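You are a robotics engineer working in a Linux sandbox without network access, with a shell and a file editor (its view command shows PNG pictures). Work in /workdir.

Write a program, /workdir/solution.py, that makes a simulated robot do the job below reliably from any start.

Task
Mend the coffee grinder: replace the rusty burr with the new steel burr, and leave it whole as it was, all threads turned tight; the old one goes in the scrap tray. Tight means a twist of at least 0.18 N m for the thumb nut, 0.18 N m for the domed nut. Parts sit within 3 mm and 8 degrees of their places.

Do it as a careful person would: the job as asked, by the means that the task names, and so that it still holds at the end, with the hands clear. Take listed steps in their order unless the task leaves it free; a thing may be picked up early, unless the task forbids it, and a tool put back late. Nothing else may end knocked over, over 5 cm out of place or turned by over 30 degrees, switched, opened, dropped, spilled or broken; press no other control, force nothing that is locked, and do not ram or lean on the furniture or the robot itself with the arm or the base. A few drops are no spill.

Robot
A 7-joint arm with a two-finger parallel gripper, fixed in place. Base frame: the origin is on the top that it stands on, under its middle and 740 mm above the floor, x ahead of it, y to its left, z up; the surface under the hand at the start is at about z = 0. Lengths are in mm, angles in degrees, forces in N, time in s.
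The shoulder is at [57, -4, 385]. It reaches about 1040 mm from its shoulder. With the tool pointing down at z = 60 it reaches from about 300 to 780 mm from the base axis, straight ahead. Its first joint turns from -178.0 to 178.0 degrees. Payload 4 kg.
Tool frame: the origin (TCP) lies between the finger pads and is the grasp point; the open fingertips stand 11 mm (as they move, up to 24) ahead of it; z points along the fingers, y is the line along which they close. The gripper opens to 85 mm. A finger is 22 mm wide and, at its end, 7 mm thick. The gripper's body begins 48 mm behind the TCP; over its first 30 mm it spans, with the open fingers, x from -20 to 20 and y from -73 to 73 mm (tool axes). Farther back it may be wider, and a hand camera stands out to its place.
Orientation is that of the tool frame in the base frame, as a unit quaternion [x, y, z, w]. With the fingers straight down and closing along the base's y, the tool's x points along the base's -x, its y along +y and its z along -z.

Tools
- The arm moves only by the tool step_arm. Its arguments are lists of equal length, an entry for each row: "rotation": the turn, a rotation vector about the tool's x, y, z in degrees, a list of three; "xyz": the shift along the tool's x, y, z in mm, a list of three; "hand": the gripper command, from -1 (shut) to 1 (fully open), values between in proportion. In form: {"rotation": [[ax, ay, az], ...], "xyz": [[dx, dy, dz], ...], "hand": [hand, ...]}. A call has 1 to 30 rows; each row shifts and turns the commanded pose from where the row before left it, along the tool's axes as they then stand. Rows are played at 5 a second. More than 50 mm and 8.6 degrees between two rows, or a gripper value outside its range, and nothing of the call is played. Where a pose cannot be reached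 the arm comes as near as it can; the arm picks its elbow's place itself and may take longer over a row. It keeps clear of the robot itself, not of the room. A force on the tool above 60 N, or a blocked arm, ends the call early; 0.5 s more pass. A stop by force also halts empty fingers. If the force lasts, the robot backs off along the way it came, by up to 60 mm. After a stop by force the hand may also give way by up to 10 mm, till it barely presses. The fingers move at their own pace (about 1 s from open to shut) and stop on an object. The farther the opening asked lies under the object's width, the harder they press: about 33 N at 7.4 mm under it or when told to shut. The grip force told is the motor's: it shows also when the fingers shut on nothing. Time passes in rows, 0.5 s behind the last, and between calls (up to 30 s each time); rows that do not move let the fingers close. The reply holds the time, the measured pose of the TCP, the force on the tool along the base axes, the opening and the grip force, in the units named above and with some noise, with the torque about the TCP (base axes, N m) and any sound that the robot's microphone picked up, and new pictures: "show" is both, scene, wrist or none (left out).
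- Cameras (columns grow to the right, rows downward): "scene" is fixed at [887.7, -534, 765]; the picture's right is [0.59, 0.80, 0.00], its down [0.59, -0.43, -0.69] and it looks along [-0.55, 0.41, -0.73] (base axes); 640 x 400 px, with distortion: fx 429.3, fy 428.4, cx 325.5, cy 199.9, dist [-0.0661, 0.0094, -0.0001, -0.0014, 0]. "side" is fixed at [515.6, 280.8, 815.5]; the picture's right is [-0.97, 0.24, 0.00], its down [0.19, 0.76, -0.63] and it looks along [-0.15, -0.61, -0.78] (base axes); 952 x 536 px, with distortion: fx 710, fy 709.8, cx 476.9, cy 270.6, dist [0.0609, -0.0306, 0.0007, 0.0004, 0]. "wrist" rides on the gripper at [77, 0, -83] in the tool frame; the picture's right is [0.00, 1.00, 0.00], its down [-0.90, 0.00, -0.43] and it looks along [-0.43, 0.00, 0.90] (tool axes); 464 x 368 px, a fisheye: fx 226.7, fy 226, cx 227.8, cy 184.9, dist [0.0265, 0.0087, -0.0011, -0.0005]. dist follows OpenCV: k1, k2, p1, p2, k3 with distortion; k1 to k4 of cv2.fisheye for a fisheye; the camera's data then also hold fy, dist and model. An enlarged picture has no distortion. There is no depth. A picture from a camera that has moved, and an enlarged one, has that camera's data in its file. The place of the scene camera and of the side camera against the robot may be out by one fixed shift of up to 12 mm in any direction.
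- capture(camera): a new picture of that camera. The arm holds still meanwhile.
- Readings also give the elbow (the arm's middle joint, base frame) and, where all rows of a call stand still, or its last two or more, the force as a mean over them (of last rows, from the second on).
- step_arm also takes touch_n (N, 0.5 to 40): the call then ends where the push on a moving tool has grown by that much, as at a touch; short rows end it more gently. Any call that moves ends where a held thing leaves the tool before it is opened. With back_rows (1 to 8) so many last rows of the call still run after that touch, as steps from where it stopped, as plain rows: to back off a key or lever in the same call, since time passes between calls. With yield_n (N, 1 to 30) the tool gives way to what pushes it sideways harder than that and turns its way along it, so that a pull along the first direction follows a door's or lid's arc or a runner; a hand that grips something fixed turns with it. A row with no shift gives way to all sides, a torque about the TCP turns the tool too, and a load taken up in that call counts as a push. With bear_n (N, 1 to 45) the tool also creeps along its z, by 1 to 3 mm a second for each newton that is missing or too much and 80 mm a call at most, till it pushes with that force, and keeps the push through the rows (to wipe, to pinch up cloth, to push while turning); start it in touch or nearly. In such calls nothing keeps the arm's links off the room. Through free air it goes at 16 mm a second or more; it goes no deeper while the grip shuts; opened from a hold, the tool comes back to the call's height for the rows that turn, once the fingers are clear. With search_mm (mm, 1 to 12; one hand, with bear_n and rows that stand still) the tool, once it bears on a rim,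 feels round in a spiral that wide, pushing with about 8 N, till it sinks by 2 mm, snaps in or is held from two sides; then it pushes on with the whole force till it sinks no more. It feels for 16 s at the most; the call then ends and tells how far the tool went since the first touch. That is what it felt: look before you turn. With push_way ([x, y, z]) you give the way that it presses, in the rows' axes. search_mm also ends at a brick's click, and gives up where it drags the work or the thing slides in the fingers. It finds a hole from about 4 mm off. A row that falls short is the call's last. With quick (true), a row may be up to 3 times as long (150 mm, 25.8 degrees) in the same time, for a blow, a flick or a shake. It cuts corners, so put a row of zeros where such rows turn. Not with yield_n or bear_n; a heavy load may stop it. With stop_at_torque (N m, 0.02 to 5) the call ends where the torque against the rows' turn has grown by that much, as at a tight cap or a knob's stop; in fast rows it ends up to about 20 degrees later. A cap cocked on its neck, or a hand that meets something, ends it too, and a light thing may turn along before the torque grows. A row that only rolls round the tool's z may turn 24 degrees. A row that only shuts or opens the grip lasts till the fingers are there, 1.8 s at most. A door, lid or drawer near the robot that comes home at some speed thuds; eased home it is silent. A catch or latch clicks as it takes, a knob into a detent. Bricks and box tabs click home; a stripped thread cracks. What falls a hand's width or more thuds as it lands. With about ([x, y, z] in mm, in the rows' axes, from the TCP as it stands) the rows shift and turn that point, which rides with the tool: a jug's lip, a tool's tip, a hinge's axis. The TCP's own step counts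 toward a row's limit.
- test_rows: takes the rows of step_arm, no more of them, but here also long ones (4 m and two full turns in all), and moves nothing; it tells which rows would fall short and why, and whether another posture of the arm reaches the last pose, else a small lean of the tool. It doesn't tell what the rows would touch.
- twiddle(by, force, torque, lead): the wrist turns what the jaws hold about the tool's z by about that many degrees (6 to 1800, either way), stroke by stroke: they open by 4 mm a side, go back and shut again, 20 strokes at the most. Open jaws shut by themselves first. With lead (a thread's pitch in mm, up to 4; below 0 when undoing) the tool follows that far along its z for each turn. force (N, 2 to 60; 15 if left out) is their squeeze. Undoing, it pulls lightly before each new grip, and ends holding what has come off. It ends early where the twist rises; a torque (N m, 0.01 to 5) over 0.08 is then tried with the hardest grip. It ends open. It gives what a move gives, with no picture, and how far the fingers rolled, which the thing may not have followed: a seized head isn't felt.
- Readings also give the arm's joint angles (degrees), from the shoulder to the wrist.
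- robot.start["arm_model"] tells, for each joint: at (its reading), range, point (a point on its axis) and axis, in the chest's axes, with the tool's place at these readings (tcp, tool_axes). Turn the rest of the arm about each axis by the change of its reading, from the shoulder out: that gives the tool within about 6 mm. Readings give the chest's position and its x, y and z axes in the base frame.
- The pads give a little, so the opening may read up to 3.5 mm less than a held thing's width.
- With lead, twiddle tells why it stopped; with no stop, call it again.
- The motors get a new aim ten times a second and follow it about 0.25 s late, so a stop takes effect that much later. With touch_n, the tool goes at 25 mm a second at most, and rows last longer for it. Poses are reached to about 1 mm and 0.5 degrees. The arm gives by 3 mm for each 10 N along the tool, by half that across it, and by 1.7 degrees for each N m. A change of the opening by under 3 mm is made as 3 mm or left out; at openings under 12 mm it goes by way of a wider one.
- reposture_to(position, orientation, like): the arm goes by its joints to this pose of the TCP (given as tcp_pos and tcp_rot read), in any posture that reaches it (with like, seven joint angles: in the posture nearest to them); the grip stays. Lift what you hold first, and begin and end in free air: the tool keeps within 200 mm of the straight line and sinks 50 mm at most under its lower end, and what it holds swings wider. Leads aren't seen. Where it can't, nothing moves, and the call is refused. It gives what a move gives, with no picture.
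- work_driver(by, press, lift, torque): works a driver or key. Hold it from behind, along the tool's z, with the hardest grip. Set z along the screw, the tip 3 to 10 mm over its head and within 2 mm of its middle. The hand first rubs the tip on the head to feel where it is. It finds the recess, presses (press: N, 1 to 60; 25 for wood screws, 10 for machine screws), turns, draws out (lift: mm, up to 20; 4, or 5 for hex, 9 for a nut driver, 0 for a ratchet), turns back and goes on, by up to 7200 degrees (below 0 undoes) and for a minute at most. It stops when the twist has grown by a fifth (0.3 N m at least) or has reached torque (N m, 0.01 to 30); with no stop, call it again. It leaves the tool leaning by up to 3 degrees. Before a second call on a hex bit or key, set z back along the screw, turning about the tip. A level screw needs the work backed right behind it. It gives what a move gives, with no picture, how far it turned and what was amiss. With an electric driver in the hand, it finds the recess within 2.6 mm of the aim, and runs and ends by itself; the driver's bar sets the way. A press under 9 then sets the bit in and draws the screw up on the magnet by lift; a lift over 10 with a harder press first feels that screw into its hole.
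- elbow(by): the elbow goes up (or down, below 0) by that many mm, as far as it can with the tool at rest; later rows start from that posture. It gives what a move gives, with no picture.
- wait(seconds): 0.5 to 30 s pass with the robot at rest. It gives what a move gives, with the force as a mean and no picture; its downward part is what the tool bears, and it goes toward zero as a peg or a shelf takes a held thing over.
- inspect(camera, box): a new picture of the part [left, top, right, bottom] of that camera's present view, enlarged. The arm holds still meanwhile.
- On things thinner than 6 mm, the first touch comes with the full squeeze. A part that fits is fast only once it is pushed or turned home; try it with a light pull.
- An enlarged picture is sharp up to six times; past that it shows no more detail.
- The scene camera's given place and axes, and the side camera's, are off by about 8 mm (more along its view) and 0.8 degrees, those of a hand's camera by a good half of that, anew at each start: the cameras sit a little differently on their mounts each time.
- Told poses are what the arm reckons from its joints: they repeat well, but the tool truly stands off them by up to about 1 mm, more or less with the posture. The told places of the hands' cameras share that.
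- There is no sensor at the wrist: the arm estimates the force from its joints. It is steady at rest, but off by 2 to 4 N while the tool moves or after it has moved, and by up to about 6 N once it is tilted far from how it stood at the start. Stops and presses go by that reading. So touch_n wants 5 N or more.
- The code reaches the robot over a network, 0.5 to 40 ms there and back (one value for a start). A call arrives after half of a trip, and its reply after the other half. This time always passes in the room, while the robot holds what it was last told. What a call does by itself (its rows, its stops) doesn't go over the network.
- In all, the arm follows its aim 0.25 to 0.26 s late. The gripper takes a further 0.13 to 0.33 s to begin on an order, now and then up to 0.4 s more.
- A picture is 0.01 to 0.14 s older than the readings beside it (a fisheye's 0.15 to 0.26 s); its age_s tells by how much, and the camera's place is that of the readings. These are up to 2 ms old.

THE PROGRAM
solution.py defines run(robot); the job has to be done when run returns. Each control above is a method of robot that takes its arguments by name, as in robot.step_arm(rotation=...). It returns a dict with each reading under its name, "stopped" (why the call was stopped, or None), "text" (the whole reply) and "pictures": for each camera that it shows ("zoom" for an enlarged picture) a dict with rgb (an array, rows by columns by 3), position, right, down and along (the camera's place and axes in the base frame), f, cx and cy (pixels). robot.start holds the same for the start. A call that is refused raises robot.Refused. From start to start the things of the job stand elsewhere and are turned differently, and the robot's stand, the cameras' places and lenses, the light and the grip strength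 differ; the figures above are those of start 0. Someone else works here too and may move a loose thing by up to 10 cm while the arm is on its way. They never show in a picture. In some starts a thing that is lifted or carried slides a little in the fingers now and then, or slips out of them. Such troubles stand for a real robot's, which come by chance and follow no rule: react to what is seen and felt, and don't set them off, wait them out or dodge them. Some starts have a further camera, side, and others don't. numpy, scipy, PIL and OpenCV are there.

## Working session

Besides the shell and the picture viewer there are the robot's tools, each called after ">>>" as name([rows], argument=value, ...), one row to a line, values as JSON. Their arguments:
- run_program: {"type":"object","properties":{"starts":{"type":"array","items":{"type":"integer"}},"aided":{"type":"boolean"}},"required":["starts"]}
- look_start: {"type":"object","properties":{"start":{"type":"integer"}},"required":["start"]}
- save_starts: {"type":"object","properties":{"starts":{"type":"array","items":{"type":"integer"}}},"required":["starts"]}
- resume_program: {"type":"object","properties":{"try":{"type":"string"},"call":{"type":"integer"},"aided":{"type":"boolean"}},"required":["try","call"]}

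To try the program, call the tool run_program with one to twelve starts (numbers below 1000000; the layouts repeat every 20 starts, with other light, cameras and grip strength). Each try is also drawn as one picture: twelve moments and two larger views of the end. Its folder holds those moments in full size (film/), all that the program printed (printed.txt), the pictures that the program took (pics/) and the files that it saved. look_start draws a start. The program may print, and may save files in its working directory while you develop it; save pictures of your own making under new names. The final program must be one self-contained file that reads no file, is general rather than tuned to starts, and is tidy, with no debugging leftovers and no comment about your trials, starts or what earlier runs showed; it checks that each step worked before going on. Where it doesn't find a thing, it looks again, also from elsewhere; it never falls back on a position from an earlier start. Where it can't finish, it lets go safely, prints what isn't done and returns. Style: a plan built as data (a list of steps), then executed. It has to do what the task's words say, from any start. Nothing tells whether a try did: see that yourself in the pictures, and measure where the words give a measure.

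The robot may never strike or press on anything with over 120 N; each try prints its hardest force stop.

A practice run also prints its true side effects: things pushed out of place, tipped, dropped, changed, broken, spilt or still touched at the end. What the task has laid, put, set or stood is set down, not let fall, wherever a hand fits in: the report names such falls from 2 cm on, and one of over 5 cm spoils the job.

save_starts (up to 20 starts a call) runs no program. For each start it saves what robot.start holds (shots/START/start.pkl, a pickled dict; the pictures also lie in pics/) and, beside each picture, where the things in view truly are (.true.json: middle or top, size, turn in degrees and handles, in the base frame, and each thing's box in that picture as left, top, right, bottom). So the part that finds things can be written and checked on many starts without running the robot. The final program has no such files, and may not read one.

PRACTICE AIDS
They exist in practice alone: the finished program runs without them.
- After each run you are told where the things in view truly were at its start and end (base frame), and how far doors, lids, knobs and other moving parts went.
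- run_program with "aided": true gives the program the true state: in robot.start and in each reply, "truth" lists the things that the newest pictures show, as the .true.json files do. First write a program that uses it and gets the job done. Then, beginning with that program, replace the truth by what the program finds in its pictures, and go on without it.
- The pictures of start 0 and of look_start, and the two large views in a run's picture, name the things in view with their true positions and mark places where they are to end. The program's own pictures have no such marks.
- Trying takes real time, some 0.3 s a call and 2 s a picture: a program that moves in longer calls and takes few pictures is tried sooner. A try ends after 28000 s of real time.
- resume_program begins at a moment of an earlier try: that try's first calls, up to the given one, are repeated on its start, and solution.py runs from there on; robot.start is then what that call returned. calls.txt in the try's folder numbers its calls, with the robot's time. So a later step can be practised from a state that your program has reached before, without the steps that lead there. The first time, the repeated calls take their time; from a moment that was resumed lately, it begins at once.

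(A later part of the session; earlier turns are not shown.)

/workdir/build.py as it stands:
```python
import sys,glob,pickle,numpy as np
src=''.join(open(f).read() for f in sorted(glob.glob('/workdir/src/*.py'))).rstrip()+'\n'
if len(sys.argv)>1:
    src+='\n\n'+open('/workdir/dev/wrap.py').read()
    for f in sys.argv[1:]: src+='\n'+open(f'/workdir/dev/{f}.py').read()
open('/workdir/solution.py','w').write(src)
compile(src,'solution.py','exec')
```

>>> run_program(starts=[56,57,58,59,60,62,63,64,65,66,67,68])

```text
start 56: the program ran to its end; ended at 1571 s after 1229 calls; force stops 0; side effects: none; picture: runs/033_start56/film.png
truly, at the start (base frame, mm): new steel burr middle [300.0, -31.0, 30.0], turned 73.0 degrees; bridge bar middle [430.0, -95.0, 119.0], turned 0.0 degrees; grinder crank middle [430.0, -132.0, 150.0], turned 0.0 degrees; thumb nut middle [368.0, -95.0, 132.0], turned 0.0 degrees; thumb nut middle [492.0, -95.0, 132.0], turned 0.0 degrees; domed nut middle [430.0, -95.0, 160.0], turned 0.0 degrees; rusty burr middle [430.0, -95.0, 90.0], turned 0.0 degrees; mend scrap top [602.0, -75.0, 13.0], turned -4.0 degrees; blue coffee grinder middle [430.0, -95.0, 85.0], turned 0.0 degrees; scrap tray middle [602.0, -75.0, 21.0], turned -4.0 degrees; grey project board middle [430.0, -115.0, 5.0], turned 0.0 degrees
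truly, at the end (base frame, mm): new steel burr middle [427.0, -102.0, 90.0], turned 57.0 degrees; bridge bar middle [428.0, -101.0, 119.0], turned 1.0 degrees; grinder crank middle [428.0, -137.0, 150.0], turned 1.0 degrees; thumb nut middle [365.0, -103.0, 132.0], turned -153.0 degrees; thumb nut middle [489.0, -100.0, 132.0], turned -113.0 degrees; domed nut middle [427.0, -101.0, 160.0], turned -115.0 degrees; rusty burr middle [602.0, -76.0, 34.0], turned 16.0 degrees; mend scrap top [602.0, -76.0, 13.0], turned -4.0 degrees; blue coffee grinder middle [427.0, -101.0, 85.0], turned 1.0 degrees; grey project board middle [430.0, -116.0, 5.0], turned 0.0 degrees; scrap tray middle [602.0, -76.0, 21.0], turned -4.0 degrees
The grinder is mended.
[1229, 271] 1571.2

start 57: the program ran to its end; ended at 1481 s after 1201 calls; force stops 0; side effects: none; picture: runs/033_start57/film.png
truly, at the start (base frame, mm): new steel burr middle [285.0, -208.0, 30.0], turned 13.0 degrees; bridge bar middle [480.0, -195.0, 119.0], turned 0.0 degrees; grinder crank middle [480.0, -232.0, 150.0], turned 0.0 degrees; thumb nut middle [418.0, -195.0, 132.0], turned 0.0 degrees; thumb nut middle [542.0, -195.0, 132.0], turned 0.0 degrees; domed nut middle [480.0, -195.0, 160.0], turned 0.0 degrees; rusty burr middle [480.0, -195.0, 90.0], turned 0.0 degrees; mend scrap top [652.0, -175.0, 13.0], turned -4.0 degrees; blue coffee grinder middle [480.0, -195.0, 85.0], turned 0.0 degrees; grey project board middle [480.0, -215.0, 5.0], turned 0.0 degrees
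truly, at the end (base frame, mm): new steel burr middle [481.0, -198.0, 90.0], turned 33.0 degrees; bridge bar middle [480.0, -199.0, 119.0], turned 0.0 degrees; grinder crank middle [480.0, -234.0, 150.0], turned 0.0 degrees; thumb nut middle [418.0, -198.0, 132.0], turned -135.0 degrees; thumb nut middle [542.0, -198.0, 132.0], turned -66.0 degrees; domed nut middle [480.0, -198.0, 160.0], turned -139.0 degrees; rusty burr middle [654.0, -176.0, 34.0], turned 22.0 degrees; mend scrap top [653.0, -177.0, 13.0], turned -4.0 degrees; blue coffee grinder middle [480.0, -198.0, 85.0], turned 0.0 degrees; grey project board middle [481.0, -216.0, 5.0], turned 0.0 degrees; scrap tray middle [653.0, -177.0, 21.0], turned -4.0 degrees
The grinder is mended.
[1201, 269] 1481.1

start 58: the program ran to its end; ended at 1826 s after 1307 calls; force stops 0; side effects: none; picture: runs/033_start58/film.png
truly, at the start (base frame, mm): new steel burr middle [391.0, 288.0, 30.0], turned 86.0 degrees; bridge bar middle [445.0, 480.0, 119.0], turned 90.0 degrees; grinder crank middle [482.0, 480.0, 150.0], turned 90.0 degrees; thumb nut middle [445.0, 418.0, 132.0], turned 90.0 degrees; thumb nut middle [445.0, 542.0, 132.0], turned 90.0 degrees; domed nut middle [445.0, 480.0, 160.0], turned 90.0 degrees; rusty burr middle [445.0, 480.0, 90.0], turned 90.0 degrees; mend scrap top [446.0, 639.0, 13.0], turned -10.0 degrees
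truly, at the end (base frame, mm): new steel burr middle [446.0, 482.0, 90.0], turned 90.0 degrees; bridge bar middle [446.0, 482.0, 119.0], turned 90.0 degrees; grinder crank middle [482.0, 482.0, 150.0], turned 90.0 degrees; thumb nut middle [445.0, 420.0, 132.0], turned -105.0 degrees; thumb nut middle [446.0, 544.0, 132.0], turned 49.0 degrees; domed nut middle [446.0, 482.0, 160.0], turned -47.0 degrees; rusty burr middle [447.0, 634.0, 34.0], turned 107.0 degrees; mend scrap top [447.0, 640.0, 13.0], turned -10.0 degrees; blue coffee grinder middle [446.0, 482.0, 85.0], turned 90.0 degrees; grey project board middle [466.0, 481.0, 5.0], turned 90.0 degrees; scrap tray middle [447.0, 640.0, 21.0], turned -10.0 degrees
Trouble: the second thumb nut slipped out of the fingers.
The grinder is mended.
[1307, 276] 1826.2

start 59: the program ran to its end; ended at 1475 s after 1173 calls; force stops 0; side effects: none; picture: runs/033_start59/film.png
truly, at the start (base frame, mm): new steel burr middle [222.0, -219.0, 30.0], turned 29.0 degrees; bridge bar middle [430.0, -145.0, 119.0], turned 0.0 degrees; grinder crank middle [430.0, -182.0, 150.0], turned 0.0 degrees; thumb nut middle [368.0, -145.0, 132.0], turned 0.0 degrees; thumb nut middle [492.0, -145.0, 132.0], turned 0.0 degrees; domed nut middle [430.0, -145.0, 160.0], turned 0.0 degrees; rusty burr middle [430.0, -145.0, 90.0], turned 0.0 degrees; mend scrap top [602.0, -125.0, 13.0], turned -4.0 degrees; blue coffee grinder middle [430.0, -145.0, 85.0], turned 0.0 degrees; grey project board middle [430.0, -165.0, 5.0], turned 0.0 degrees
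truly, at the end (base frame, mm): new steel burr middle [425.0, -146.0, 90.0], turned 67.0 degrees; bridge bar middle [425.0, -145.0, 119.0], turned 1.0 degrees; grinder crank middle [425.0, -182.0, 150.0], turned 1.0 degrees; thumb nut middle [362.0, -146.0, 132.0], turned 111.0 degrees; thumb nut middle [486.0, -145.0, 132.0], turned -61.0 degrees; domed nut middle [424.0, -146.0, 160.0], turned -137.0 degrees; rusty burr middle [600.0, -129.0, 34.0], turned 22.0 degrees; mend scrap top [601.0, -125.0, 13.0], turned -4.0 degrees; blue coffee grinder middle [424.0, -146.0, 85.0], turned 1.0 degrees; grey project board middle [429.0, -165.0, 5.0], turned 0.0 degrees; scrap tray middle [601.0, -125.0, 21.0], turned -4.0 degrees
Trouble: the crank slipped out of the fingers.
The grinder is mended.
[1173, 268] 1475.1

start 60: the program ran to its end; ended at 1458 s after 1168 calls; force stops 0; side effects: none; picture: runs/033_start60/film.png
truly, at the start (base frame, mm): new steel burr middle [359.0, -217.0, 30.0], turned 147.0 degrees; bridge bar middle [480.0, -195.0, 119.0], turned 0.0 degrees; grinder crank middle [480.0, -232.0, 150.0], turned 0.0 degrees; thumb nut middle [418.0, -195.0, 132.0], turned 0.0 degrees; thumb nut middle [542.0, -195.0, 132.0], turned 0.0 degrees; domed nut middle [480.0, -195.0, 160.0], turned 0.0 degrees; rusty burr middle [480.0, -195.0, 90.0], turned 0.0 degrees; mend scrap top [652.0, -175.0, 13.0], turned -4.0 degrees; blue coffee grinder middle [480.0, -195.0, 85.0], turned 0.0 degrees; grey project board middle [480.0, -215.0, 5.0], turned 0.0 degrees
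truly, at the end (base frame, mm): new steel burr middle [478.0, -199.0, 90.0], turned 143.0 degrees; bridge bar middle [479.0, -200.0, 119.0], turned 1.0 degrees; grinder crank middle [478.0, -236.0, 150.0], turned 1.0 degrees; thumb nut middle [416.0, -201.0, 132.0], turned -144.0 degrees; thumb nut middle [540.0, -198.0, 132.0], turned -68.0 degrees; domed nut middle [478.0, -200.0, 160.0], turned -151.0 degrees; rusty burr middle [653.0, -177.0, 34.0], turned 18.0 degrees; mend scrap top [652.0, -177.0, 13.0], turned -4.0 degrees; blue coffee grinder middle [478.0, -200.0, 85.0], turned 1.0 degrees; grey project board middle [480.0, -217.0, 5.0], turned 0.0 degrees; scrap tray middle [652.0, -177.0, 21.0], turned -4.0 degrees
The grinder is mended.
[1168, 265] 1458.2

start 62: the program ran to its end; ended at 1496 s after 1167 calls; force stops 0; side effects: none; picture: runs/033_start62/film.png
truly, at the start (base frame, mm): new steel burr middle [506.0, -93.0, 30.0], turned 79.0 degrees; bridge bar middle [654.0, 25.0, 119.0], turned 45.0 degrees; grinder crank middle [680.0, -1.0, 150.0], turned 45.0 degrees; thumb nut middle [610.0, -19.0, 132.0], turned 45.0 degrees; thumb nut middle [698.0, 69.0, 132.0], turned 45.0 degrees; domed nut middle [654.0, 25.0, 160.0], turned 45.0 degrees; rusty burr middle [654.0, 25.0, 90.0], turned 45.0 degrees; mend scrap top [762.0, 161.0, 13.0], turned 41.0 degrees
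truly, at the end (base frame, mm): new steel burr middle [655.0, 25.0, 90.0], turned 97.0 degrees; bridge bar middle [655.0, 25.0, 119.0], turned 45.0 degrees; grinder crank middle [680.0, -1.0, 150.0], turned 44.0 degrees; thumb nut middle [610.0, -19.0, 132.0], turned -85.0 degrees; thumb nut middle [699.0, 68.0, 132.0], turned -2.0 degrees; domed nut middle [654.0, 25.0, 160.0], turned -94.0 degrees; rusty burr middle [751.0, 151.0, 34.0], turned 60.0 degrees; mend scrap top [763.0, 161.0, 13.0], turned 41.0 degrees; blue coffee grinder middle [654.0, 25.0, 85.0], turned 44.0 degrees; grey project board middle [670.0, 11.0, 5.0], turned 45.0 degrees; scrap tray middle [763.0, 161.0, 21.0], turned 41.0 degrees
The grinder is mended.
[1167, 260] 1496.2

start 63: the program ran to its end; ended at 1533 s after 1200 calls; force stops 0; side effects: none; picture: runs/033_start63/film.png
truly, at the start (base frame, mm): new steel burr middle [479.0, 151.0, 30.0], turned 28.0 degrees; bridge bar middle [445.0, 380.0, 119.0], turned 90.0 degrees; grinder crank middle [482.0, 380.0, 150.0], turned 90.0 degrees; thumb nut middle [445.0, 318.0, 132.0], turned 90.0 degrees; thumb nut middle [445.0, 442.0, 132.0], turned 90.0 degrees; domed nut middle [445.0, 380.0, 160.0], turned 90.0 degrees; rusty burr middle [445.0, 380.0, 90.0], turned 90.0 degrees; mend scrap top [425.0, 552.0, 13.0], turned 86.0 degrees
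truly, at the end (base frame, mm): new steel burr middle [448.0, 380.0, 90.0], turned 56.0 degrees; bridge bar middle [447.0, 380.0, 119.0], turned 90.0 degrees; grinder crank middle [484.0, 380.0, 150.0], turned 90.0 degrees; thumb nut middle [447.0, 318.0, 132.0], turned -55.0 degrees; thumb nut middle [448.0, 442.0, 132.0], turned -55.0 degrees; domed nut middle [447.0, 380.0, 160.0], turned -57.0 degrees; rusty burr middle [427.0, 553.0, 34.0], turned 96.0 degrees; mend scrap top [426.0, 552.0, 13.0], turned 86.0 degrees; blue coffee grinder middle [447.0, 380.0, 85.0], turned 90.0 degrees; grey project board middle [466.0, 380.0, 5.0], turned 90.0 degrees; scrap tray middle [426.0, 552.0, 21.0], turned 86.0 degrees
Trouble: the crank slipped out of the fingers.
The grinder is mended.
[1200, 268] 1533.1

start 64: the program ran to its end; ended at 1479 s after 1134 calls; force stops 0; side effects: none; picture: runs/033_start64/film.png
truly, at the start (base frame, mm): new steel burr middle [538.0, -187.0, 30.0], turned -167.0 degrees; bridge bar middle [654.0, 25.0, 119.0], turned 45.0 degrees; grinder crank middle [680.0, -1.0, 150.0], turned 45.0 degrees; thumb nut middle [610.0, -19.0, 132.0], turned 45.0 degrees; thumb nut middle [698.0, 69.0, 132.0], turned 45.0 degrees; domed nut middle [654.0, 25.0, 160.0], turned 45.0 degrees; rusty burr middle [654.0, 25.0, 90.0], turned 45.0 degrees; mend scrap top [762.0, 161.0, 13.0], turned 41.0 degrees
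truly, at the end (base frame, mm): new steel burr middle [655.0, 20.0, 90.0], turned -145.0 degrees; bridge bar middle [655.0, 21.0, 119.0], turned 46.0 degrees; grinder crank middle [680.0, -4.0, 150.0], turned 46.0 degrees; thumb nut middle [611.0, -24.0, 132.0], turned -30.0 degrees; thumb nut middle [697.0, 65.0, 132.0], turned -12.0 degrees; domed nut middle [654.0, 21.0, 160.0], turned -107.0 degrees; rusty burr middle [750.0, 149.0, 34.0], turned 60.0 degrees; mend scrap top [762.0, 159.0, 13.0], turned 41.0 degrees; blue coffee grinder middle [654.0, 21.0, 85.0], turned 46.0 degrees; grey project board middle [668.0, 9.0, 5.0], turned 45.0 degrees; scrap tray middle [762.0, 159.0, 21.0], turned 41.0 degrees
The grinder is mended.
[1134, 260] 1478.7

start 65: the program ran to its end; ended at 1540 s after 1193 calls; force stops 0; side effects: none; picture: runs/033_start65/film.png
truly, at the start (base frame, mm): new steel burr middle [358.0, 326.0, 30.0], turned 90.0 degrees; bridge bar middle [445.0, 480.0, 119.0], turned 90.0 degrees; grinder crank middle [482.0, 480.0, 150.0], turned 90.0 degrees; thumb nut middle [445.0, 418.0, 132.0], turned 90.0 degrees; thumb nut middle [445.0, 542.0, 132.0], turned 90.0 degrees; domed nut middle [445.0, 480.0, 160.0], turned 90.0 degrees; rusty burr middle [445.0, 480.0, 90.0], turned 90.0 degrees; mend scrap top [425.0, 652.0, 13.0], turned 86.0 degrees
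truly, at the end (base frame, mm): new steel burr middle [446.0, 482.0, 90.0], turned 86.0 degrees; bridge bar middle [446.0, 482.0, 119.0], turned 90.0 degrees; grinder crank middle [482.0, 482.0, 150.0], turned 90.0 degrees; thumb nut middle [446.0, 420.0, 132.0], turned -59.0 degrees; thumb nut middle [446.0, 544.0, 132.0], turned 49.0 degrees; domed nut middle [446.0, 482.0, 160.0], turned 164.0 degrees; rusty burr middle [418.0, 640.0, 34.0], turned 97.0 degrees; mend scrap top [426.0, 654.0, 13.0], turned 86.0 degrees; blue coffee grinder middle [446.0, 482.0, 85.0], turned 90.0 degrees; grey project board middle [465.0, 482.0, 5.0], turned 90.0 degrees; scrap tray middle [426.0, 654.0, 21.0], turned 86.0 degrees
The grinder is mended.
[1193, 260] 1539.9

start 66: the program ran to its end; ended at 1531 s after 1216 calls; force stops 0; side effects: none; picture: runs/033_start66/film.png
truly, at the start (base frame, mm): new steel burr middle [403.0, -122.0, 30.0], turned 156.0 degrees; bridge bar middle [430.0, 5.0, 119.0], turned 0.0 degrees; grinder crank middle [430.0, -32.0, 150.0], turned 0.0 degrees; thumb nut middle [368.0, 5.0, 132.0], turned 0.0 degrees; thumb nut middle [492.0, 5.0, 132.0], turned 0.0 degrees; domed nut middle [430.0, 5.0, 160.0], turned 0.0 degrees; rusty burr middle [430.0, 5.0, 90.0], turned 0.0 degrees; mend scrap top [602.0, 25.0, 13.0], turned -4.0 degrees
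truly, at the end (base frame, mm): new steel burr middle [430.0, 2.0, 90.0], turned 176.0 degrees; bridge bar middle [431.0, 2.0, 119.0], turned 1.0 degrees; grinder crank middle [431.0, -34.0, 150.0], turned 1.0 degrees; thumb nut middle [368.0, 1.0, 132.0], turned 83.0 degrees; thumb nut middle [492.0, 2.0, 132.0], turned -135.0 degrees; domed nut middle [430.0, 2.0, 160.0], turned -119.0 degrees; rusty burr middle [605.0, 23.0, 34.0], turned -4.0 degrees; mend scrap top [603.0, 25.0, 13.0], turned -4.0 degrees; blue coffee grinder middle [430.0, 2.0, 85.0], turned 1.0 degrees; grey project board middle [431.0, -15.0, 5.0], turned 0.0 degrees; scrap tray middle [603.0, 25.0, 21.0], turned -4.0 degrees
The grinder is mended.
[1216, 260] 1531.0

start 67: the program ran to its end; ended at 1518 s after 1152 calls; force stops 0; side effects: none; picture: runs/033_start67/film.png
truly, at the start (base frame, mm): new steel burr middle [564.0, -66.0, 30.0], turned 79.0 degrees; bridge bar middle [654.0, 25.0, 119.0], turned 45.0 degrees; grinder crank middle [680.0, -1.0, 150.0], turned 45.0 degrees; thumb nut middle [610.0, -19.0, 132.0], turned 45.0 degrees; thumb nut middle [698.0, 69.0, 132.0], turned 45.0 degrees; domed nut middle [654.0, 25.0, 160.0], turned 45.0 degrees; rusty burr middle [654.0, 25.0, 90.0], turned 45.0 degrees; mend scrap top [771.0, 126.0, 13.0], turned 43.0 degrees
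truly, at the end (base frame, mm): new steel burr middle [657.0, 26.0, 90.0], turned 98.0 degrees; bridge bar middle [656.0, 27.0, 119.0], turned 45.0 degrees; grinder crank middle [682.0, 1.0, 150.0], turned 45.0 degrees; thumb nut middle [612.0, -17.0, 132.0], turned -111.0 degrees; thumb nut middle [700.0, 70.0, 132.0], turned 2.0 degrees; domed nut middle [656.0, 27.0, 160.0], turned -131.0 degrees; rusty burr middle [755.0, 123.0, 34.0], turned 82.0 degrees; mend scrap top [773.0, 127.0, 13.0], turned 43.0 degrees; blue coffee grinder middle [656.0, 27.0, 85.0], turned 45.0 degrees; grey project board middle [670.0, 12.0, 5.0], turned 45.0 degrees; scrap tray middle [773.0, 127.0, 21.0], turned 43.0 degrees
The grinder is mended.
[1152, 260] 1517.6

start 68: the program ran to its end; ended at 1477 s after 1191 calls; force stops 0; side effects: none; picture: runs/033_start68/film.png
truly, at the start (base frame, mm): new steel burr middle [250.0, -259.0, 30.0], turned 56.0 degrees; bridge bar middle [480.0, -195.0, 119.0], turned 0.0 degrees; grinder crank middle [480.0, -232.0, 150.0], turned 0.0 degrees; thumb nut middle [418.0, -195.0, 132.0], turned 0.0 degrees; thumb nut middle [542.0, -195.0, 132.0], turned 0.0 degrees; domed nut middle [480.0, -195.0, 160.0], turned 0.0 degrees; rusty burr middle [480.0, -195.0, 90.0], turned 0.0 degrees; mend scrap top [652.0, -175.0, 13.0], turned -4.0 degrees
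truly, at the end (base frame, mm): new steel burr middle [479.0, -195.0, 90.0], turned 82.0 degrees; bridge bar middle [480.0, -195.0, 119.0], turned 0.0 degrees; grinder crank middle [480.0, -231.0, 150.0], turned 0.0 degrees; thumb nut middle [418.0, -195.0, 132.0], turned -154.0 degrees; thumb nut middle [542.0, -195.0, 132.0], turned -73.0 degrees; domed nut middle [480.0, -195.0, 160.0], turned -131.0 degrees; rusty burr middle [653.0, -176.0, 34.0], turned 22.0 degrees; mend scrap top [653.0, -175.0, 13.0], turned -4.0 degrees; blue coffee grinder middle [480.0, -195.0, 85.0], turned 0.0 degrees; grey project board middle [481.0, -215.0, 5.0], turned 0.0 degrees; scrap tray middle [653.0, -175.0, 21.0], turned -4.0 degrees
Trouble: the bridge slipped out of the fingers.
The grinder is mended.
[1191, 264] 1476.9
```

```bash
cd /workdir; rm -rf src_033.bak; cp -r src src_033.bak; python3 build.py; cat tq3.py; python3 tq3.py 033 | cut -c1-220
```

```text
import sys,re,glob,numpy as np
for d in sorted(glob.glob(f'runs/{sys.argv[1]}_start*')):
    L=open(d+'/log.txt').read(); row=[]
    for sec in L.split('== ')[1:]:
        if not (sec.startswith('put_on') and 'nut' in sec[:30]): continue
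        T=[];O=[];turn=0;h=None
        for l in sec.split('\n'):
            m=re.search(r' h=(\S+) .* T=(\S+) o=(\S+) ',l)
            if not m: continue
            if 'roll<screw' in l or 'roll<turn_until' in l:
                T.append(float(m[2])); O.append(float(m[3])); turn+=(h-float(m[1])+20)%360-20
            h=float(m[1])
        if T: row.append(f"{turn:.0f}° "+' '.join(f'{(t-np.median(T))*100:.0f}' for t in T[-4:])+f' +{O[-1]-min(O[-6:]):.1f}')
    print(d[-3:].strip('t'),' | '.join(row))
56 2219° 2 28 52 21 +1.1 | 2205° 12 23 27 44 +0.4 | 2204° 3 18 30 44 +0.4
57 2184° 3 24 38 50 +0.5 | 2218° 10 30 44 55 +0.7 | 2199° 19 31 38 23 +0.0
58 2183° 4 20 38 49 +0.0 | 2179° 7 18 40 38 +0.4 | 2202° 13 27 37 73 +0.4
59 2196° 7 30 42 19 +0.8 | 2199° 19 23 46 27 +1.2 | 2225° 17 -4 45 38 +0.8
60 2198° 20 16 28 31 +0.7 | 2192° 0 19 45 39 +0.7 | 2229° 13 -5 37 35 +0.7
62 2253° 15 14 37 14 +0.7 | 2189° 20 17 39 28 +0.7 | 2206° -2 25 29 35 +0.7
63 2219° 6 23 38 38 +0.8 | 2208° 12 25 32 30 +0.8 | 2216° 12 30 42 39 +0.8
64 2208° 8 21 54 16 +1.2 | 2219° -6 46 13 26 +1.2 | 2212° -7 24 21 49 +0.4
65 2216° -2 18 44 40 +0.8 | 2216° 2 12 35 40 +0.8 | 2215° 4 29 44 30 +0.8
66 2204° 12 26 24 50 +0.4 | 2204° 9 25 51 40 +0.4 | 2229° -9 41 49 32 +1.2
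67 2189° 0 30 42 40 +0.7 | 2218° 12 17 47 38 +0.4 | 2212° 12 26 46 23 +1.1
68 2204° 5 17 45 16 +1.1 | 2230° 17 3 18 44 +0.6 | 2217° 2 25 52 53 +0.6
```

```bash
cd /workdir && for s in 58 59 63 68; do echo "--- $s"; grep -v "rest<shoot" runs/033_start$s/log.txt | grep -B4 -A8 "^!!" | cut -c1-200; done
```

```text
--- 58
443 t=705.8 grip<close_on<lift_off n=2  p=[444.7,418.6,156.9] h=-102.5 l=[-0.2,0.0] F=[0.1,-2.6,-1.1] T=0.15 o=25.6 q=56.1,-115.2 
444 t=707.3 lift_off<take_off<g n=5 {'touch_n': 12} p=[445.0,418.6,177.6] h=-102.5 l=[-0.2,0.0] F=[-0.7,-3.3,-2.2] T=-0.07 o=25.6 q=56.9,-116.1 
445 t=708.3 go<rise<park n=2  p=[444.4,419.2,208.3] h=-102.5 l=[-0.2,0.0] F=[-0.6,-0.4,-2.7] T=0.03 o=25.6 q=57.9,-117.7 
446 t=714.9 go<travel<park n=6  p=[514.8,290.3,207.5] h=-102.3 l=[0.2,0.3] F=[-0.3,-2.8,-1.4] T=0.01 o=21.6 q=57.5,-100.3 ['heard: thud','stopped in row 6: the held thing left the tool; the commanded 
!! Trouble('the second thumb nut slipped out of the fingers') check_hold < call < rows < move < go < travel < park < take_off < g
447 t=716.0 grip<recover<attempt n=2  p=[514.8,290.4,207.5] h=-102.3 l=[0.1,0.2] F=[0.1,-3.1,-1.6] T=0.03 o=37.6 q=57.5,-100.3 
== take_off second thumb nut call 447
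448 t=720.4 go<travel<look_down_on n=19  p=[445.2,419.1,204.4] h=47.5 l=[-0.0,-0.0] F=[-0.8,-2.3,-2.9] T=0.05 o=37.6 q=21.7,13.1 
   fit#93 see_grinder<locate_grinder<look_at_seat grinder v=1 q=0.97 x=[-0.14,0.26,0.37,0.02] at=[444.47,480.77,0.75] yaw=90.1 tilt=0.0 
   fit#94 see_mounted<recover_fallen<take_off thumb_nut v=1 q=0.05 x=[0.0,0.11,-0.46] at=[444.45,418.85,132.29] yaw=90.1 tilt=0.0 
452 t=722.9 go<travel<look_down_on n=3  p=[449.1,328.6,289.5] h=40.2 l=[0.4,-0.1] F=[-1.5,-0.7,-1.0] T=0.01 o=37.6 q=26.3,13.5 
   exam second thumb nut [480.0,355.0] 1 0.0 False
   exam second thumb nut [472.0,303.0] 1 0.87 ([471.0,300.0,17.0],180)
--- 59
911 t=1173.8 go<settle<pick n=1  p=[312.8,-239.5,36.9] h=-134.2 l=[11.4,-11.1] F=[0.0,-0.2,2.0] T=-0.04 o=37.6 q=-15.2,-54.8 
912 t=1175.6 grip<close_on<pick n=2  p=[312.6,-239.5,37.1] h=-134.7 l=[11.3,-11.3] F=[0.0,-0.1,1.8] T=-0.05 o=22.0 q=-15.3,-54.9 
913 t=1176.5 go<pick<fetch n=2  p=[303.4,-247.5,80.8] h=-134.7 l=[11.4,-11.3] F=[0.9,0.6,1.4] T=-0.08 o=22.0 q=-14.1,-56.6 
914 t=1177.8 go<rise<travel n=6  p=[303.8,-247.8,165.4] h=-134.5 l=[11.3,-11.0] F=[0.5,-0.6,2.2] T=0.04 o=17.6 q=-12.5,-62.3 ['stopped in row 4: the held thing left the tool; the commanded pose is now
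!! Trouble('the crank slipped out of the fingers') check_hold < call < rows < move < go < rise < travel < slide_on < put_on < g
915 t=1179.3 grip<recover<attempt n=2  p=[303.6,-247.7,165.2] h=-134.5 l=[11.3,-11.0] F=[0.2,-0.3,2.1] T=0.02 o=37.6 q=-12.4,-62.2 
916 t=1180.2 go<rise<recover n=2  p=[303.9,-248.2,207.6] h=-134.5 l=[11.1,-10.9] F=[0.1,0.9,1.9] T=-0.07 o=37.6 q=-11.3,-64.1 
== put_on crank call 916
917 t=1183.8 go<travel<look_down_on n=15  p=[424.8,-144.9,204.1] h=-21.7 l=[-0.4,-0.0] F=[1.4,0.0,2.1] T=-0.06 o=37.6 q=-29.4,-22.1 
   fit#209 see_grinder<locate_grinder<look_at_seat grinder v=1 q=0.98 x=[-0.04,-0.03,0.0,0.01] at=[424.74,-145.32,-0.31] yaw=0.9 tilt=0.0 
   fit#210 see_mounted<recover_fallen<put_on crank v=1 q=0.09 x=[-0.3,-0.39,0.85,-1.51] at=[424.3,-145.55,125.54] yaw=-90.6 tilt=0.0 
921 t=1186.6 go<travel<look_down_on n=5  p=[279.4,-214.4,289.5] h=-44.2 l=[0.4,-0.0] F=[0.9,0.4,2.4] T=-0.13 o=37.6 q=-27.8,-6.5 
   exam crank [309.0,-242.0] 1 1.0 ([296.0,-253.0,27.0],16)
--- 63
931 t=1209.9 go<settle<pick n=1  p=[525.9,257.6,37.3] h=-30.0 l=[7.6,13.9] F=[-1.9,-0.2,-0.4] T=0.09 o=38.5 q=-32.6,-67.4 
932 t=1210.6 go<settle<pick n=1  p=[525.8,258.3,38.5] h=-30.0 l=[7.9,13.5] F=[-3.4,-1.2,-1.9] T=-0.12 o=38.5 q=-32.7,-67.3 
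933 t=1212.1 grip<close_on<pick n=2  p=[525.6,258.4,38.2] h=-30.0 l=[7.9,13.6] F=[-2.2,-1.9,-2.3] T=-0.09 o=22.0 q=-32.6,-67.3 
934 t=1213.2 go<pick<fetch n=2  p=[536.0,252.3,81.4] h=-30.0 l=[8.0,13.8] F=[-0.8,-1.1,-1.5] T=-0.05 o=18.0 q=-35.0,-66.8 ['stopped in row 2: the held thing left the tool; the commanded pose is now th
!! Trouble('the crank slipped out of the fingers') check_hold < call < rows < move < go < pick < fetch < put_on < g
935 t=1214.3 grip<recover<attempt n=2  p=[535.9,252.3,81.4] h=-30.0 l=[8.0,13.8] F=[-0.8,-1.1,-1.5] T=-0.06 o=38.2 q=-35.0,-66.8 
936 t=1216.2 go<rise<recover n=6  p=[535.3,252.8,207.4] h=-30.0 l=[8.1,13.7] F=[-0.9,-1.9,-0.9] T=-0.15 o=38.2 q=-38.5,-66.9 
== put_on crank call 936
937 t=1218.7 go<travel<look_down_on n=10  p=[447.5,379.1,203.9] h=44.5 l=[0.0,-0.1] F=[1.1,-2.2,-1.4] T=-0.09 o=38.2 q=-49.0,-30.3 
   fit#209 see_grinder<locate_grinder<look_at_seat grinder v=1 q=0.90 x=[-0.11,-0.12,-0.15,-0.08] at=[447.32,379.69,-0.24] yaw=90.0 tilt=0.0 
   fit#210 see_mounted<recover_fallen<put_on crank v=1 q=0.10 x=[0.39,-0.21,0.41,-1.98] at=[447.74,379.81,125.17] yaw=-2.0 tilt=0.0 
941 t=1221.9 go<travel<look_down_on n=4  p=[489.2,239.9,289.7] h=29.1 l=[0.2,0.2] F=[0.6,-0.2,0.3] T=0.14 o=38.2 q=-51.8,-27.2 
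   exam crank [525.0,259.0] 1 0.0 False
--- 68
452 t=673.5 lift_off<take_off<g n=15 {'touch_n': 12} p=[477.6,-194.7,194.0] h=0.1 l=[-0.2,0.3] F=[-1.5,0.6,-2.8] T=-0.07 o=22.1 q=-8.7,18.3 
453 t=674.2 go<rise<park n=1  p=[478.2,-194.8,207.7] h=-0.0 l=[-0.2,0.3] F=[-0.5,0.1,-3.2] T=0.01 o=22.1 q=-8.9,18.6 
454 t=678.0 go<travel<park n=7  p=[607.7,-304.4,207.9] h=0.6 l=[0.2,0.1] F=[-1.5,0.7,-2.0] T=-0.15 o=22.1 q=-8.0,26.0 
457 t=680.4 go<set_down<park n=3  p=[608.1,-304.3,79.1] h=0.7 l=[-0.1,0.2] F=[-2.0,-1.8,-2.5] T=-0.03 o=17.9 q=-6.6,25.3 ['stopped in row 3: the held thing left the tool; the commanded pose is now the
!! Trouble('the bridge slipped out of the fingers') check_hold < call < rows < move < go < set_down < park < take_off < g
458 t=681.7 grip<recover<attempt n=2  p=[608.1,-304.0,79.1] h=0.7 l=[-0.0,0.2] F=[-2.5,-0.1,-0.4] T=-0.02 o=38.1 q=-6.6,25.2 
459 t=683.4 go<rise<recover n=6  p=[608.1,-304.3,204.7] h=0.7 l=[-0.1,0.2] F=[-1.0,-0.7,-0.4] T=0.01 o=38.1 q=-7.2,26.1 
== take_off bridge call 459
460 t=685.0 go<travel<look_down_on n=4  p=[476.8,-194.3,203.9] h=-25.0 l=[-0.1,0.1] F=[0.2,-0.5,2.4] T=-0.04 o=38.1 q=-1.3,-0.9 
   fit#100 see_grinder<locate_grinder<look_at_seat grinder v=1 q=0.96 x=[0.33,0.02,0.2,0.02] at=[477.85,-194.58,-0.03] yaw=0.5 tilt=0.0 
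   fit#101 see_mounted<recover_fallen<take_off bridge v=1 q=0.21 x=[-0.21,-0.16,-0.01,1.35] at=[477.59,-194.64,112.95] yaw=1.8 tilt=0.0 
464 t=687.6 go<travel<look_down_on n=4  p=[573.3,-284.9,290.6] h=-29.0 l=[0.3,0.1] F=[0.1,-0.1,0.1] T=0.04 o=38.1 q=0.5,0.5 
   exam bridge [608.0,-304.0] 1 0.65 ([607.0,-303.0,15.0],0)
```

```bash
cd /workdir && cat src/b_view.py src/c_shapes.py
```

```text
# ---------------------------------------------------------------- pictures and outline fitting

class View:
    """One picture with its camera; `mount` corrects the told place of the camera."""

    def __init__(self, picture, mount=np.eye(4)):
        self.rgb = np.asarray(picture["rgb"], np.float32)
        axes = np.column_stack([picture["right"], picture["down"], picture["along"]])
        self.told = frame(picture["position"], turn_of(axes))
        self.pose = self.told @ mount
        self.focal = np.array([picture["f"], picture.get("fy", picture["f"])], float)
        self.centre = np.array([picture["cx"], picture["cy"]], float)
        self.model = picture.get("model")
        self.dist = picture.get("dist")
        self.blocks = []

    @property
    def eye(self):
        return self.pose[:3, 3]

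    def project(self, points):
        local = (np.asarray(points, float) - self.eye) @ self.pose[:3, :3]
        xy = local[..., :2] / np.maximum(local[..., 2:], 1e-3)
        r = np.maximum(np.linalg.norm(xy, axis=-1, keepdims=True), 1e-9)
        if self.model == "fisheye":
            a = np.arctan(r)
            xy = xy / r * a * (1 + sum(k * a ** (2 * i + 2) for i, k in enumerate(self.dist)))
        elif self.model == "radial":
            r2 = np.minimum(r, 1.5) ** 2
            xy = xy * (1 + self.dist[0] * r2 + self.dist[1] * r2 ** 2)
        return xy * self.focal + self.centre

    def scale(self, point):
        """Pixels to the millimetre at a point."""
        return self.focal[0] / np.linalg.norm(point - self.eye)

    def sample(self, pixels, image=None):
        image = self.rgb if image is None else image
        flat = np.clip(pixels.reshape(-1, 2), -9, 9999).astype(np.float32)
        grid = np.resize(flat, (len(flat) // 1024 + 1, 1024, 2))
        values = cv2.remap(image, grid, None, cv2.INTER_LINEAR, borderMode=cv2.BORDER_REPLICATE)
        return values.reshape(-1, *image.shape[2:])[:len(flat)].reshape(*pixels.shape[:-1], *image.shape[2:])

    def shows(self, points):
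        """Which of these points lie in the picture with nothing known in front of them."""
        pixels = self.project(points)
        seen = np.all((pixels > 2) & (pixels < np.array(self.rgb.shape[1::-1]) - 3), axis=-1)
        for pose, (low, high) in self.blocks:
            start = apply(inv(pose), self.eye)
            way = apply(inv(pose), points) - start + 1e-9
            ends = (low - start) / way, (high - start) / way
            enter, leave = np.minimum(*ends).max(axis=-1), np.maximum(*ends).min(axis=-1)
            seen &= ~((enter < leave) & (leave > 0) & (leave < 1))
        return seen


def ramp(value, low, high):
    return np.clip((value - low) / (high - low), 0.0, 1.0)


def tones(rgb):
    """Colour measures that grow inside an outline of that tone."""
    r, g, b = np.moveaxis(rgb, -1, 0)
    total = r + g + b + 30.0
    light = np.log(total) / 3
    return {"blue": (b - r) / total, "gold": (r + g - 2 * b) / total, "red": (r - g) / total,
            "light": light, "dark": -light}


class Outline:
    """Points on the visible edges of a shape, each with its tangent, outward way and tone."""

    def __init__(self, shape, view, pose):
        eye = apply(inv(pose), view.eye)
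        pieces = shape(eye)
        points, along, outward = (np.vstack([piece[i] for piece in pieces]) for i in range(3))
        tone = np.concatenate([[piece[3]] * len(piece[0]) for piece in pieces])
        pixels = view.project(apply(pose, points))
        keep = view.shows(apply(pose, points))
        self.points, self.tone, self.pixels = points[keep], tone[keep], pixels[keep]
        self.view, self.pose, self.in_sight = view, pose, np.sum(keep) / max(len(keep), 1)
        self.along = unit(view.project(apply(pose, self.points + 0.05 * along[keep])) - self.pixels)
        normal = self.along[:, ::-1] * [1, -1]
        out = view.project(apply(pose, self.points + 0.05 * outward[keep])) - self.pixels
        self.normal = normal * np.where(np.sum(normal * out, axis=1) < 0, -1, 1)[:, None]

    def edges(self, reach):
        """Edge strength (0..1) along each normal, up to `reach` pixels either way, and its exact place."""
        steps = np.arange(-reach - 4, reach + 5)
        line = self.pixels[:, None] + steps[None, :, None] * self.normal[:, None]
        colour = np.mean([self.view.sample(line + k * self.along[:, None]) for k in (-2, -1, 0, 1, 2)], axis=0)
        level = gaussian_filter1d(colour.mean(axis=2), 2.0, axis=1)
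        slope = np.linalg.norm(gaussian_filter1d(colour, 0.9, axis=1, order=1), axis=2) / (level + 40.0)
        left, mid, right = slope[:, 3:-5], slope[:, 4:-4], slope[:, 5:-3]
        peak = (mid > left) & (mid >= right)
        place = steps[4:-4] + np.clip(0.5 * (right - left) / np.maximum(2 * mid - left - right, 1e-9), -0.5, 0.5)
        strength = peak * np.maximum(mid - 0.02, 0.0) / (mid + 0.05)
        for name, measure in tones(colour).items():
            rows = self.tone == name
            step = (measure[rows, 2:-6] + measure[rows, 1:-7] - measure[rows, 6:-2] - measure[rows, 7:-1]) / 2
            strength[rows] *= ramp(step, 0.0, 0.04)
        return strength, place

    def contrast(self, image, shifts, width):
        """For each shift of the outline, how much of it has other colours `width` pixels in and out."""
        some = slice(None, None, len(self.points) // 60 + 1)
        pixels = self.view.project(apply(self.pose, self.points[some]) + shifts[:, None])
        inner, outer, behind, ahead = (self.view.sample(pixels + side * width * way[some], image)
                                       for way in (self.normal, self.along) for side in (-1, 1))
        step = np.linalg.norm(inner - outer, axis=-1) - np.linalg.norm(ahead - behind, axis=-1)
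        score = ramp(step / ((inner + outer).mean(axis=-1) / 2 + 40.0), 0.04, 0.25)
        for (name, inside), outside in zip(tones(inner).items(), tones(outer).values()):
            rows = self.tone[some] == name
            score[:, rows] *= ramp((inside - outside)[:, rows], 0.0, 0.06)
        return score.mean(axis=1) * np.sqrt(self.in_sight)


def fit(scene, spread, reach, rounds=7):
    """Fits outlines to picture edges.

    scene(x) lists (view, shape, pose) for the parameters x; `spread` is their expected size about 0 and
    `reach` how many pixels off the outlines may start. Returns x and the share of the outlines that lies on edges.
    """
    spread = np.asarray(spread, float)
    x = np.zeros(len(spread))

    def offsets(outlines, values):
        return np.concatenate([np.sum((view.project(apply(pose, o.points)) - o.pixels) * o.normal, axis=1)
                               for o, (view, _, pose) in zip(outlines, scene(values))])

    for turn in range(rounds):
        outlines = [Outline(shape, view, pose) for view, shape, pose in scene(x)]
        if sum(len(o.points) for o in outlines) < 12:
            return x, 0.0
        span = int(max(reach * 0.5 ** turn, 3))
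        strength, place = (np.vstack(part) for part in zip(*(o.edges(span) for o in outlines)))
        slopes = np.column_stack([offsets(outlines, x + 0.01 * step) * 100 for step in np.diag(spread)])
        move = best_move(strength, slopes, x / spread, span) if span > 4 else np.zeros(len(x))
        rows = np.arange(len(place))
        for width in np.geomspace(max(span / 4, 1.5), max(span / 10, 0.8), 5):
            miss = place - (slopes @ move)[:, None]
            weights = strength / (1 + (miss / width) ** 2) ** 2
            best = weights.argmax(axis=1)
            weight = weights[rows, best] / max(width, 1.0) ** 2
            normal = slopes.T @ (slopes * weight[:, None]) + np.eye(len(x))
            move = np.linalg.solve(normal, slopes.T @ (weight * place[rows, best]) - x / spread)
        x = x + move * spread
    view, _, pose = scene(x)[-1]
    on_edge = np.abs(miss) < np.clip(0.25 * view.scale(pose[:3, 3]), 1.3, 2.5)
    return x, float(np.mean(np.max(ramp(strength, 0.0, 0.3) * on_edge, axis=1)))


def best_move(strength, slopes, start, span):
    """A seeded random search for the parameter step that puts most outline points on edges."""
    random = np.random.default_rng(0)
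    rows = np.arange(0, len(slopes), len(slopes) // 300 + 1)
    shape = np.linalg.cholesky(np.linalg.inv(slopes.T @ slopes / len(slopes) / (span / 2.5) ** 2 + np.eye(len(start))))
    moves = np.zeros((1, len(start)))
    for size in (1.0, 0.4, 0.15):
        blur = max(span * size / 7, 0.8)
        field = gaussian_filter1d(strength[rows], blur, axis=1, mode="constant") * blur * 2.5
        field = np.pad(np.minimum(field, 0.8), ((0, 0), (1, 1)))
        tries = moves[random.integers(len(moves), size=3000)]
        moves = np.vstack([moves, tries + random.normal(size=tries.shape) @ shape.T * size])
        at = np.clip((moves @ slopes[rows].T).round().astype(int) + span + 1, 0, 2 * span + 2)
        score = field[np.arange(len(rows)), at].mean(axis=1) - 0.005 * np.sum((moves + start) ** 2, axis=1)
        moves = moves[np.argsort(-score)[:12]]
    return moves[0]


def refine(views, shape, pose, spread, reach, yaw=None):
    """The pose that fits the views best, and its share; earlier views may be a little off against the last.

    `spread` holds the expected shifts and turns along level axes, whose x has the bearing `yaw` or else that of
    the pose; `reach` is how many mm the pose may be off.
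    """
    axes = frame(pose[:3, 3], (bearing(pose[:3, 0]) if yaw is None else yaw) * UP)
    local = inv(axes) @ pose

    def scene(x):
        moved = axes @ frame(x[:3], x[3:6]) @ local
        slips = [*x[6:].reshape(-1, 2), (0, 0)]
        return [(view, shape, shifted(moved, (*slip, 0))) for view, slip in zip(views, slips)]

    pixels = reach * max(view.scale(pose[:3, 3]) for view in views)
    x, share = fit(scene, [*np.maximum(spread, 1e-3), *[0.2, 0.2] * (len(views) - 1)], np.clip(pixels, 5, 60))
    return scene(x)[-1][2], share


def search(views, shape, poses, half, step):
    """Slides each pose over a level square about its place; gives their best spots, the best of all first."""
    shifts = level_grid(np.zeros(3), half, step).reshape(-1, 3)
    images = [cv2.GaussianBlur(view.rgb, (0, 0), 0.7) for view in views]
    found = []
    for pose in poses:
        score = np.zeros(len(shifts))
        for view, image in zip(views, images):
            outline = Outline(shape, view, pose)
            if outline.in_sight > 0.5:
                score += outline.contrast(image, shifts, max(0.6 * step * view.scale(pose[:3, 3]), 1.5))
        if score.any():
            found.append((score.max(), shifted(pose, shifts[score.argmax()])))
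    return [pose for _, pose in sorted(found, key=lambda item: -item[0])]


# ---------------------------------------------------------------- shapes of the parts
# A shape takes the eye's place in the part's frame and lists the edges that show from there.
# A part's frame has its origin in the middle of the underside and z along its hole.

STUD_X = 62.0
THUMB_NUT = ((8, 0), (8, 4), (13.2, 5.4), (13.2, 15))        # profiles: (radius, z) from the underside up
DOMED_NUT = ((8, 0), (8, 4), (13.2, 5.2), (13.2, 15), (6.5, 19.5))
BURR = ((19.6, 0), (19.6, 3), (12.3, 22), (11.05, 23), (11.05, 42))
HUB, ARM = ((-11, -11, 0), (11, 11, 25)), ((11, -6.85, 19), (80, 6.85, 24.7))
KNOB = np.array([72.0, 0.0, 42.0])


def facing(eye, points, normal):
    return np.sum(unit(eye - points) * normal, axis=-1)


def ring(eye, radius, z, tone, x=0.0, when=lambda face: face(0, 1) > 0.1):
    """A level circle; `when` picks its points by face(out, up): how a face with that normal there faces the eye."""
    a = np.linspace(0, 2 * np.pi, int(np.clip(5 * radius, 24, 120)), endpoint=False)
    out = np.column_stack([np.cos(a), np.sin(a), 0 * a])
    points = radius * out + [x, 0, z]
    keep = when(lambda outward, upward: facing(eye, points, outward * out + upward * UP))
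    return points[keep], np.cross(UP, out)[keep], out[keep], tone


def line(start, end, outward, tone, gap=2.0):
    start, end = np.asarray(start, float), np.asarray(end, float)
    count = max(int(np.linalg.norm(end - start) / gap), 2)
    points = start + (np.arange(count)[:, None] + 0.5) / count * (end - start)
    return points, np.tile(unit(end - start), (count, 1)), np.tile(np.asarray(outward, float), (count, 1)), tone


def silhouette(eye, pieces, inside):
    """The pieces without their points that lie before or behind the body; inside(points) tells what is in it."""
    kept = []
    for points, along, outward, tone in pieces:
        rays = points[:, None] + unit(eye - points)[:, None] * np.arange(-60, 60, 2.0)[:, None]
        clear = ~inside(rays).any(axis=1)
        kept.append((points[clear], along[clear], outward[clear], tone))
    return kept


def lathe(eye, profile, tone):
    """The silhouette of a turned body."""
    radii, heights = np.transpose(profile)
    normals = np.vstack([(0, -1), unit(np.column_stack([np.diff(heights), -np.diff(radii)])), (0, 1)])
    pieces = []
    for (radius, z), below, above in zip(profile, normals, normals[1:]):
        points, along, out, _ = ring(eye, radius, z, tone, when=lambda face: face(*below) * face(*above) < 0)
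        pieces.append((points, along, out * (below + above)[0] + UP * (below + above)[1], tone))
    for (r0, z0), (r1, z1), (out, up) in zip(profile, profile[1:], normals[1:]):
        cosine = (r0 - up / out * (eye[2] - z0)) / max(np.hypot(*eye[:2]), 1e-6)
        for side in (-1, 1) if abs(cosine) < 0.9 else ():
            way = heading(bearing(eye) + side * np.degrees(np.arccos(cosine)))
            pieces.append(line(r0 * way + z0 * UP, r1 * way + z1 * UP, out * way + up * UP, tone, 1.5))
    return silhouette(eye, pieces, lambda p: np.hypot(p[..., 0], p[..., 1])
                      < np.interp(p[..., 2], heights, radii, left=0, right=0) - 0.3)


def ball(eye, centre, radius, tone):
    way = unit(eye - centre)
    dip = radius / np.linalg.norm(eye - centre)
    first = unit(np.cross(way, [0.6, 0.8, 0.0]))
    a = np.linspace(0, 2 * np.pi, 48, endpoint=False)[:, None]
    out = first * np.cos(a) + np.cross(way, first) * np.sin(a)
    return centre + radius * (dip * way + np.sqrt(1 - dip ** 2) * out), np.cross(way, out), out, tone


def oblong(low, high, z, tone, gap=2.0):
    """The four edges of a level rectangle: two along x, then two along y."""
    (x0, y0), (x1, y1) = low, high
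    return [line((x0, y0, z), (x1, y0, z), (0, -1, 0), tone, gap), line((x0, y1, z), (x1, y1, z), (0, 1, 0), tone, gap),
            line((x0, y0, z), (x0, y1, z), (-1, 0, 0), tone, gap), line((x1, y0, z), (x1, y1, z), (1, 0, 0), tone, gap)]


def block(eye, low, high, tone, gap=2.0):
    """The edges in the silhouette of a box."""
    bounds, pieces = np.array([low, high], float), []
    for axes in ([1, 2], [0, 2], [0, 1]):
        for sides in np.ndindex(2, 2):
            ends, normals = bounds.copy(), np.eye(3)[axes] * (2 * np.array(sides)[:, None] - 1)
            ends[:, axes] = bounds[sides, axes]
            if np.prod(facing(eye, ends[0], normals)) < 0 and np.any(ends[0] != ends[1]):
                pieces.append(line(*ends, normals.sum(axis=0), tone, gap))
    return pieces


def nearest_face(eye, box, tone):
    """The edges of that long face of a box which looks most toward the eye."""
    bounds = np.array(box, float)
    axis = 1 + np.argmax(np.abs(eye - middle(bounds))[1:])
    bounds[:, axis] = np.clip(eye[axis], *bounds[:, axis])
    return block(eye, *bounds, tone, 2.0)


def open_pads_shape(eye):
    """The finger pads in the tool frame, with the gripper fully open."""
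    pieces = []
    for k in (-1, 1):
        pieces += [line((-11, k * 42.75, -24), (-11, k * 42.75, 3), (0, -k, 0), "dark", 0.7),
                   line((11, k * 49.25, -25), (11, k * 49.25, 4), (0, k, 0), "any", 0.7),
                   line((11, k * 44.1, -25), (11, k * 44.1, 4), (0, -k, 0), "light", 0.7),
                   line((-5, k * 42.5, 10.3), (5, k * 42.5, 10.3), UP, "dark", 0.5),
                   line((11, k * 44.5, -26.7), (11, k * 49, -26.7), -UP, "light", 0.2),
                   line((9, k * 43.3, 9.95), (9, k * 48.5, 9.95), UP, "dark", 0.2)]
    return pieces


def grinder_shape(eye):
    """The bowl's rim, and the edges of the top plate that the bowl does not hide."""
    pieces = [ring(eye, 52.5, 97, "blue"), ring(eye, 48.8, 97, "dark")]
    for points, along, outward, tone in block(eye, (-75, -64, 63.3), (75, 64, 66.5), "any", 4.0):
        at_rim = points + (eye - points) * (97 - points[:, 2:]) / (eye[2] - points[:, 2:])
        clear = np.hypot(at_rim[:, 0], at_rim[:, 1]) > 54
        pieces.append((points[clear], along[clear], outward[clear], tone))
    return pieces


def from_above(eye, z):
    return angle_between(eye - z * UP, UP) < 55


def nut_underside(eye):
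    """The hole and the neck's rim, which tell a nut that lies upside down."""
    return [ring(eye, 4, 0, "dark", when=lambda face: face(0, -1) > 0.5),
            ring(eye, 8, 0, "any", when=lambda face: (face(0, -1) > 0.5) & (face(1, 0) > 0))]


def thumb_nut_shape(eye):
    return [*lathe(eye, THUMB_NUT, "gold"), *nut_underside(eye), ring(eye, 3.2, 15, "any"),
            ring(eye, 13.2, 15, "light", when=lambda face: (face(0, 1) > 0.5) & (face(1, 0) > 0))]


def domed_nut_shape(eye):
    return [*lathe(eye, DOMED_NUT, "dark"), *nut_underside(eye)]


def burr_shape(eye, tone="light"):
    if not from_above(eye, 42):
        return [*lathe(eye, BURR, "any"), ring(eye, 6.1, 0, "any", when=lambda face: face(0, -1) > 0.3),
                ring(eye, 19.6, 0, "any", when=lambda face: (face(0, -1) > 0) & (face(1, 0) > 0)),
                ring(eye, 11.05, 23, "any", when=lambda face: face(1, 0) > 0.3)]
    return [ring(eye, 11.05, 42, tone), ring(eye, 6.1, 42, "dark"),
            ring(eye, 11.05, 23, "any", when=lambda face: face(1, 0) > 0.1),
            ring(eye, 19.6, 0.3, "any", when=lambda face: face(1, 0) > -0.1)]


def rusty_burr_shape(eye):
    return burr_shape(eye, "any")


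def bridge_shape(eye):
    return [*block(eye, (-76, -11, 0), (76, 11, 12), "dark", 2.5), ring(eye, 6.5, 12, "any"),
            ring(eye, 3.75, 12, "any", -STUD_X), ring(eye, 3.75, 12, "any", STUD_X)]


def crank_arm_shape(eye):
    return [*oblong((14, -6.85), (56, 6.85), 24.7, "any")[:2], ball(eye, KNOB, 12, "any")]


def crank_shape(eye):
    if from_above(eye, 25):
        return [*crank_arm_shape(eye), *oblong((-11, -11), (11, 11), 25, "any", 1.2)[:3],
                *oblong((-4.7, -4.7), (4.7, 4.7), 25, "dark", 1.2)]
    hole = oblong((-4.7, -4.7), (4.7, 4.7), 0, "dark", 1.2) if from_above(-eye, 0) else []
    knob = silhouette(eye, [ball(eye, KNOB, 12, "any")], lambda p: box_distance(p, np.eye(4), ARM) < 0)
    return [*nearest_face(eye, HUB, "any"), *nearest_face(eye, ARM, "any"), *hole, *knob]


def tray_shape(eye):
    return oblong((-45, -45), (45, 45), 23, "red", 3.0)[:2] + oblong((-55, -35), (55, 35), 23, "red", 3.0)[2:]
```

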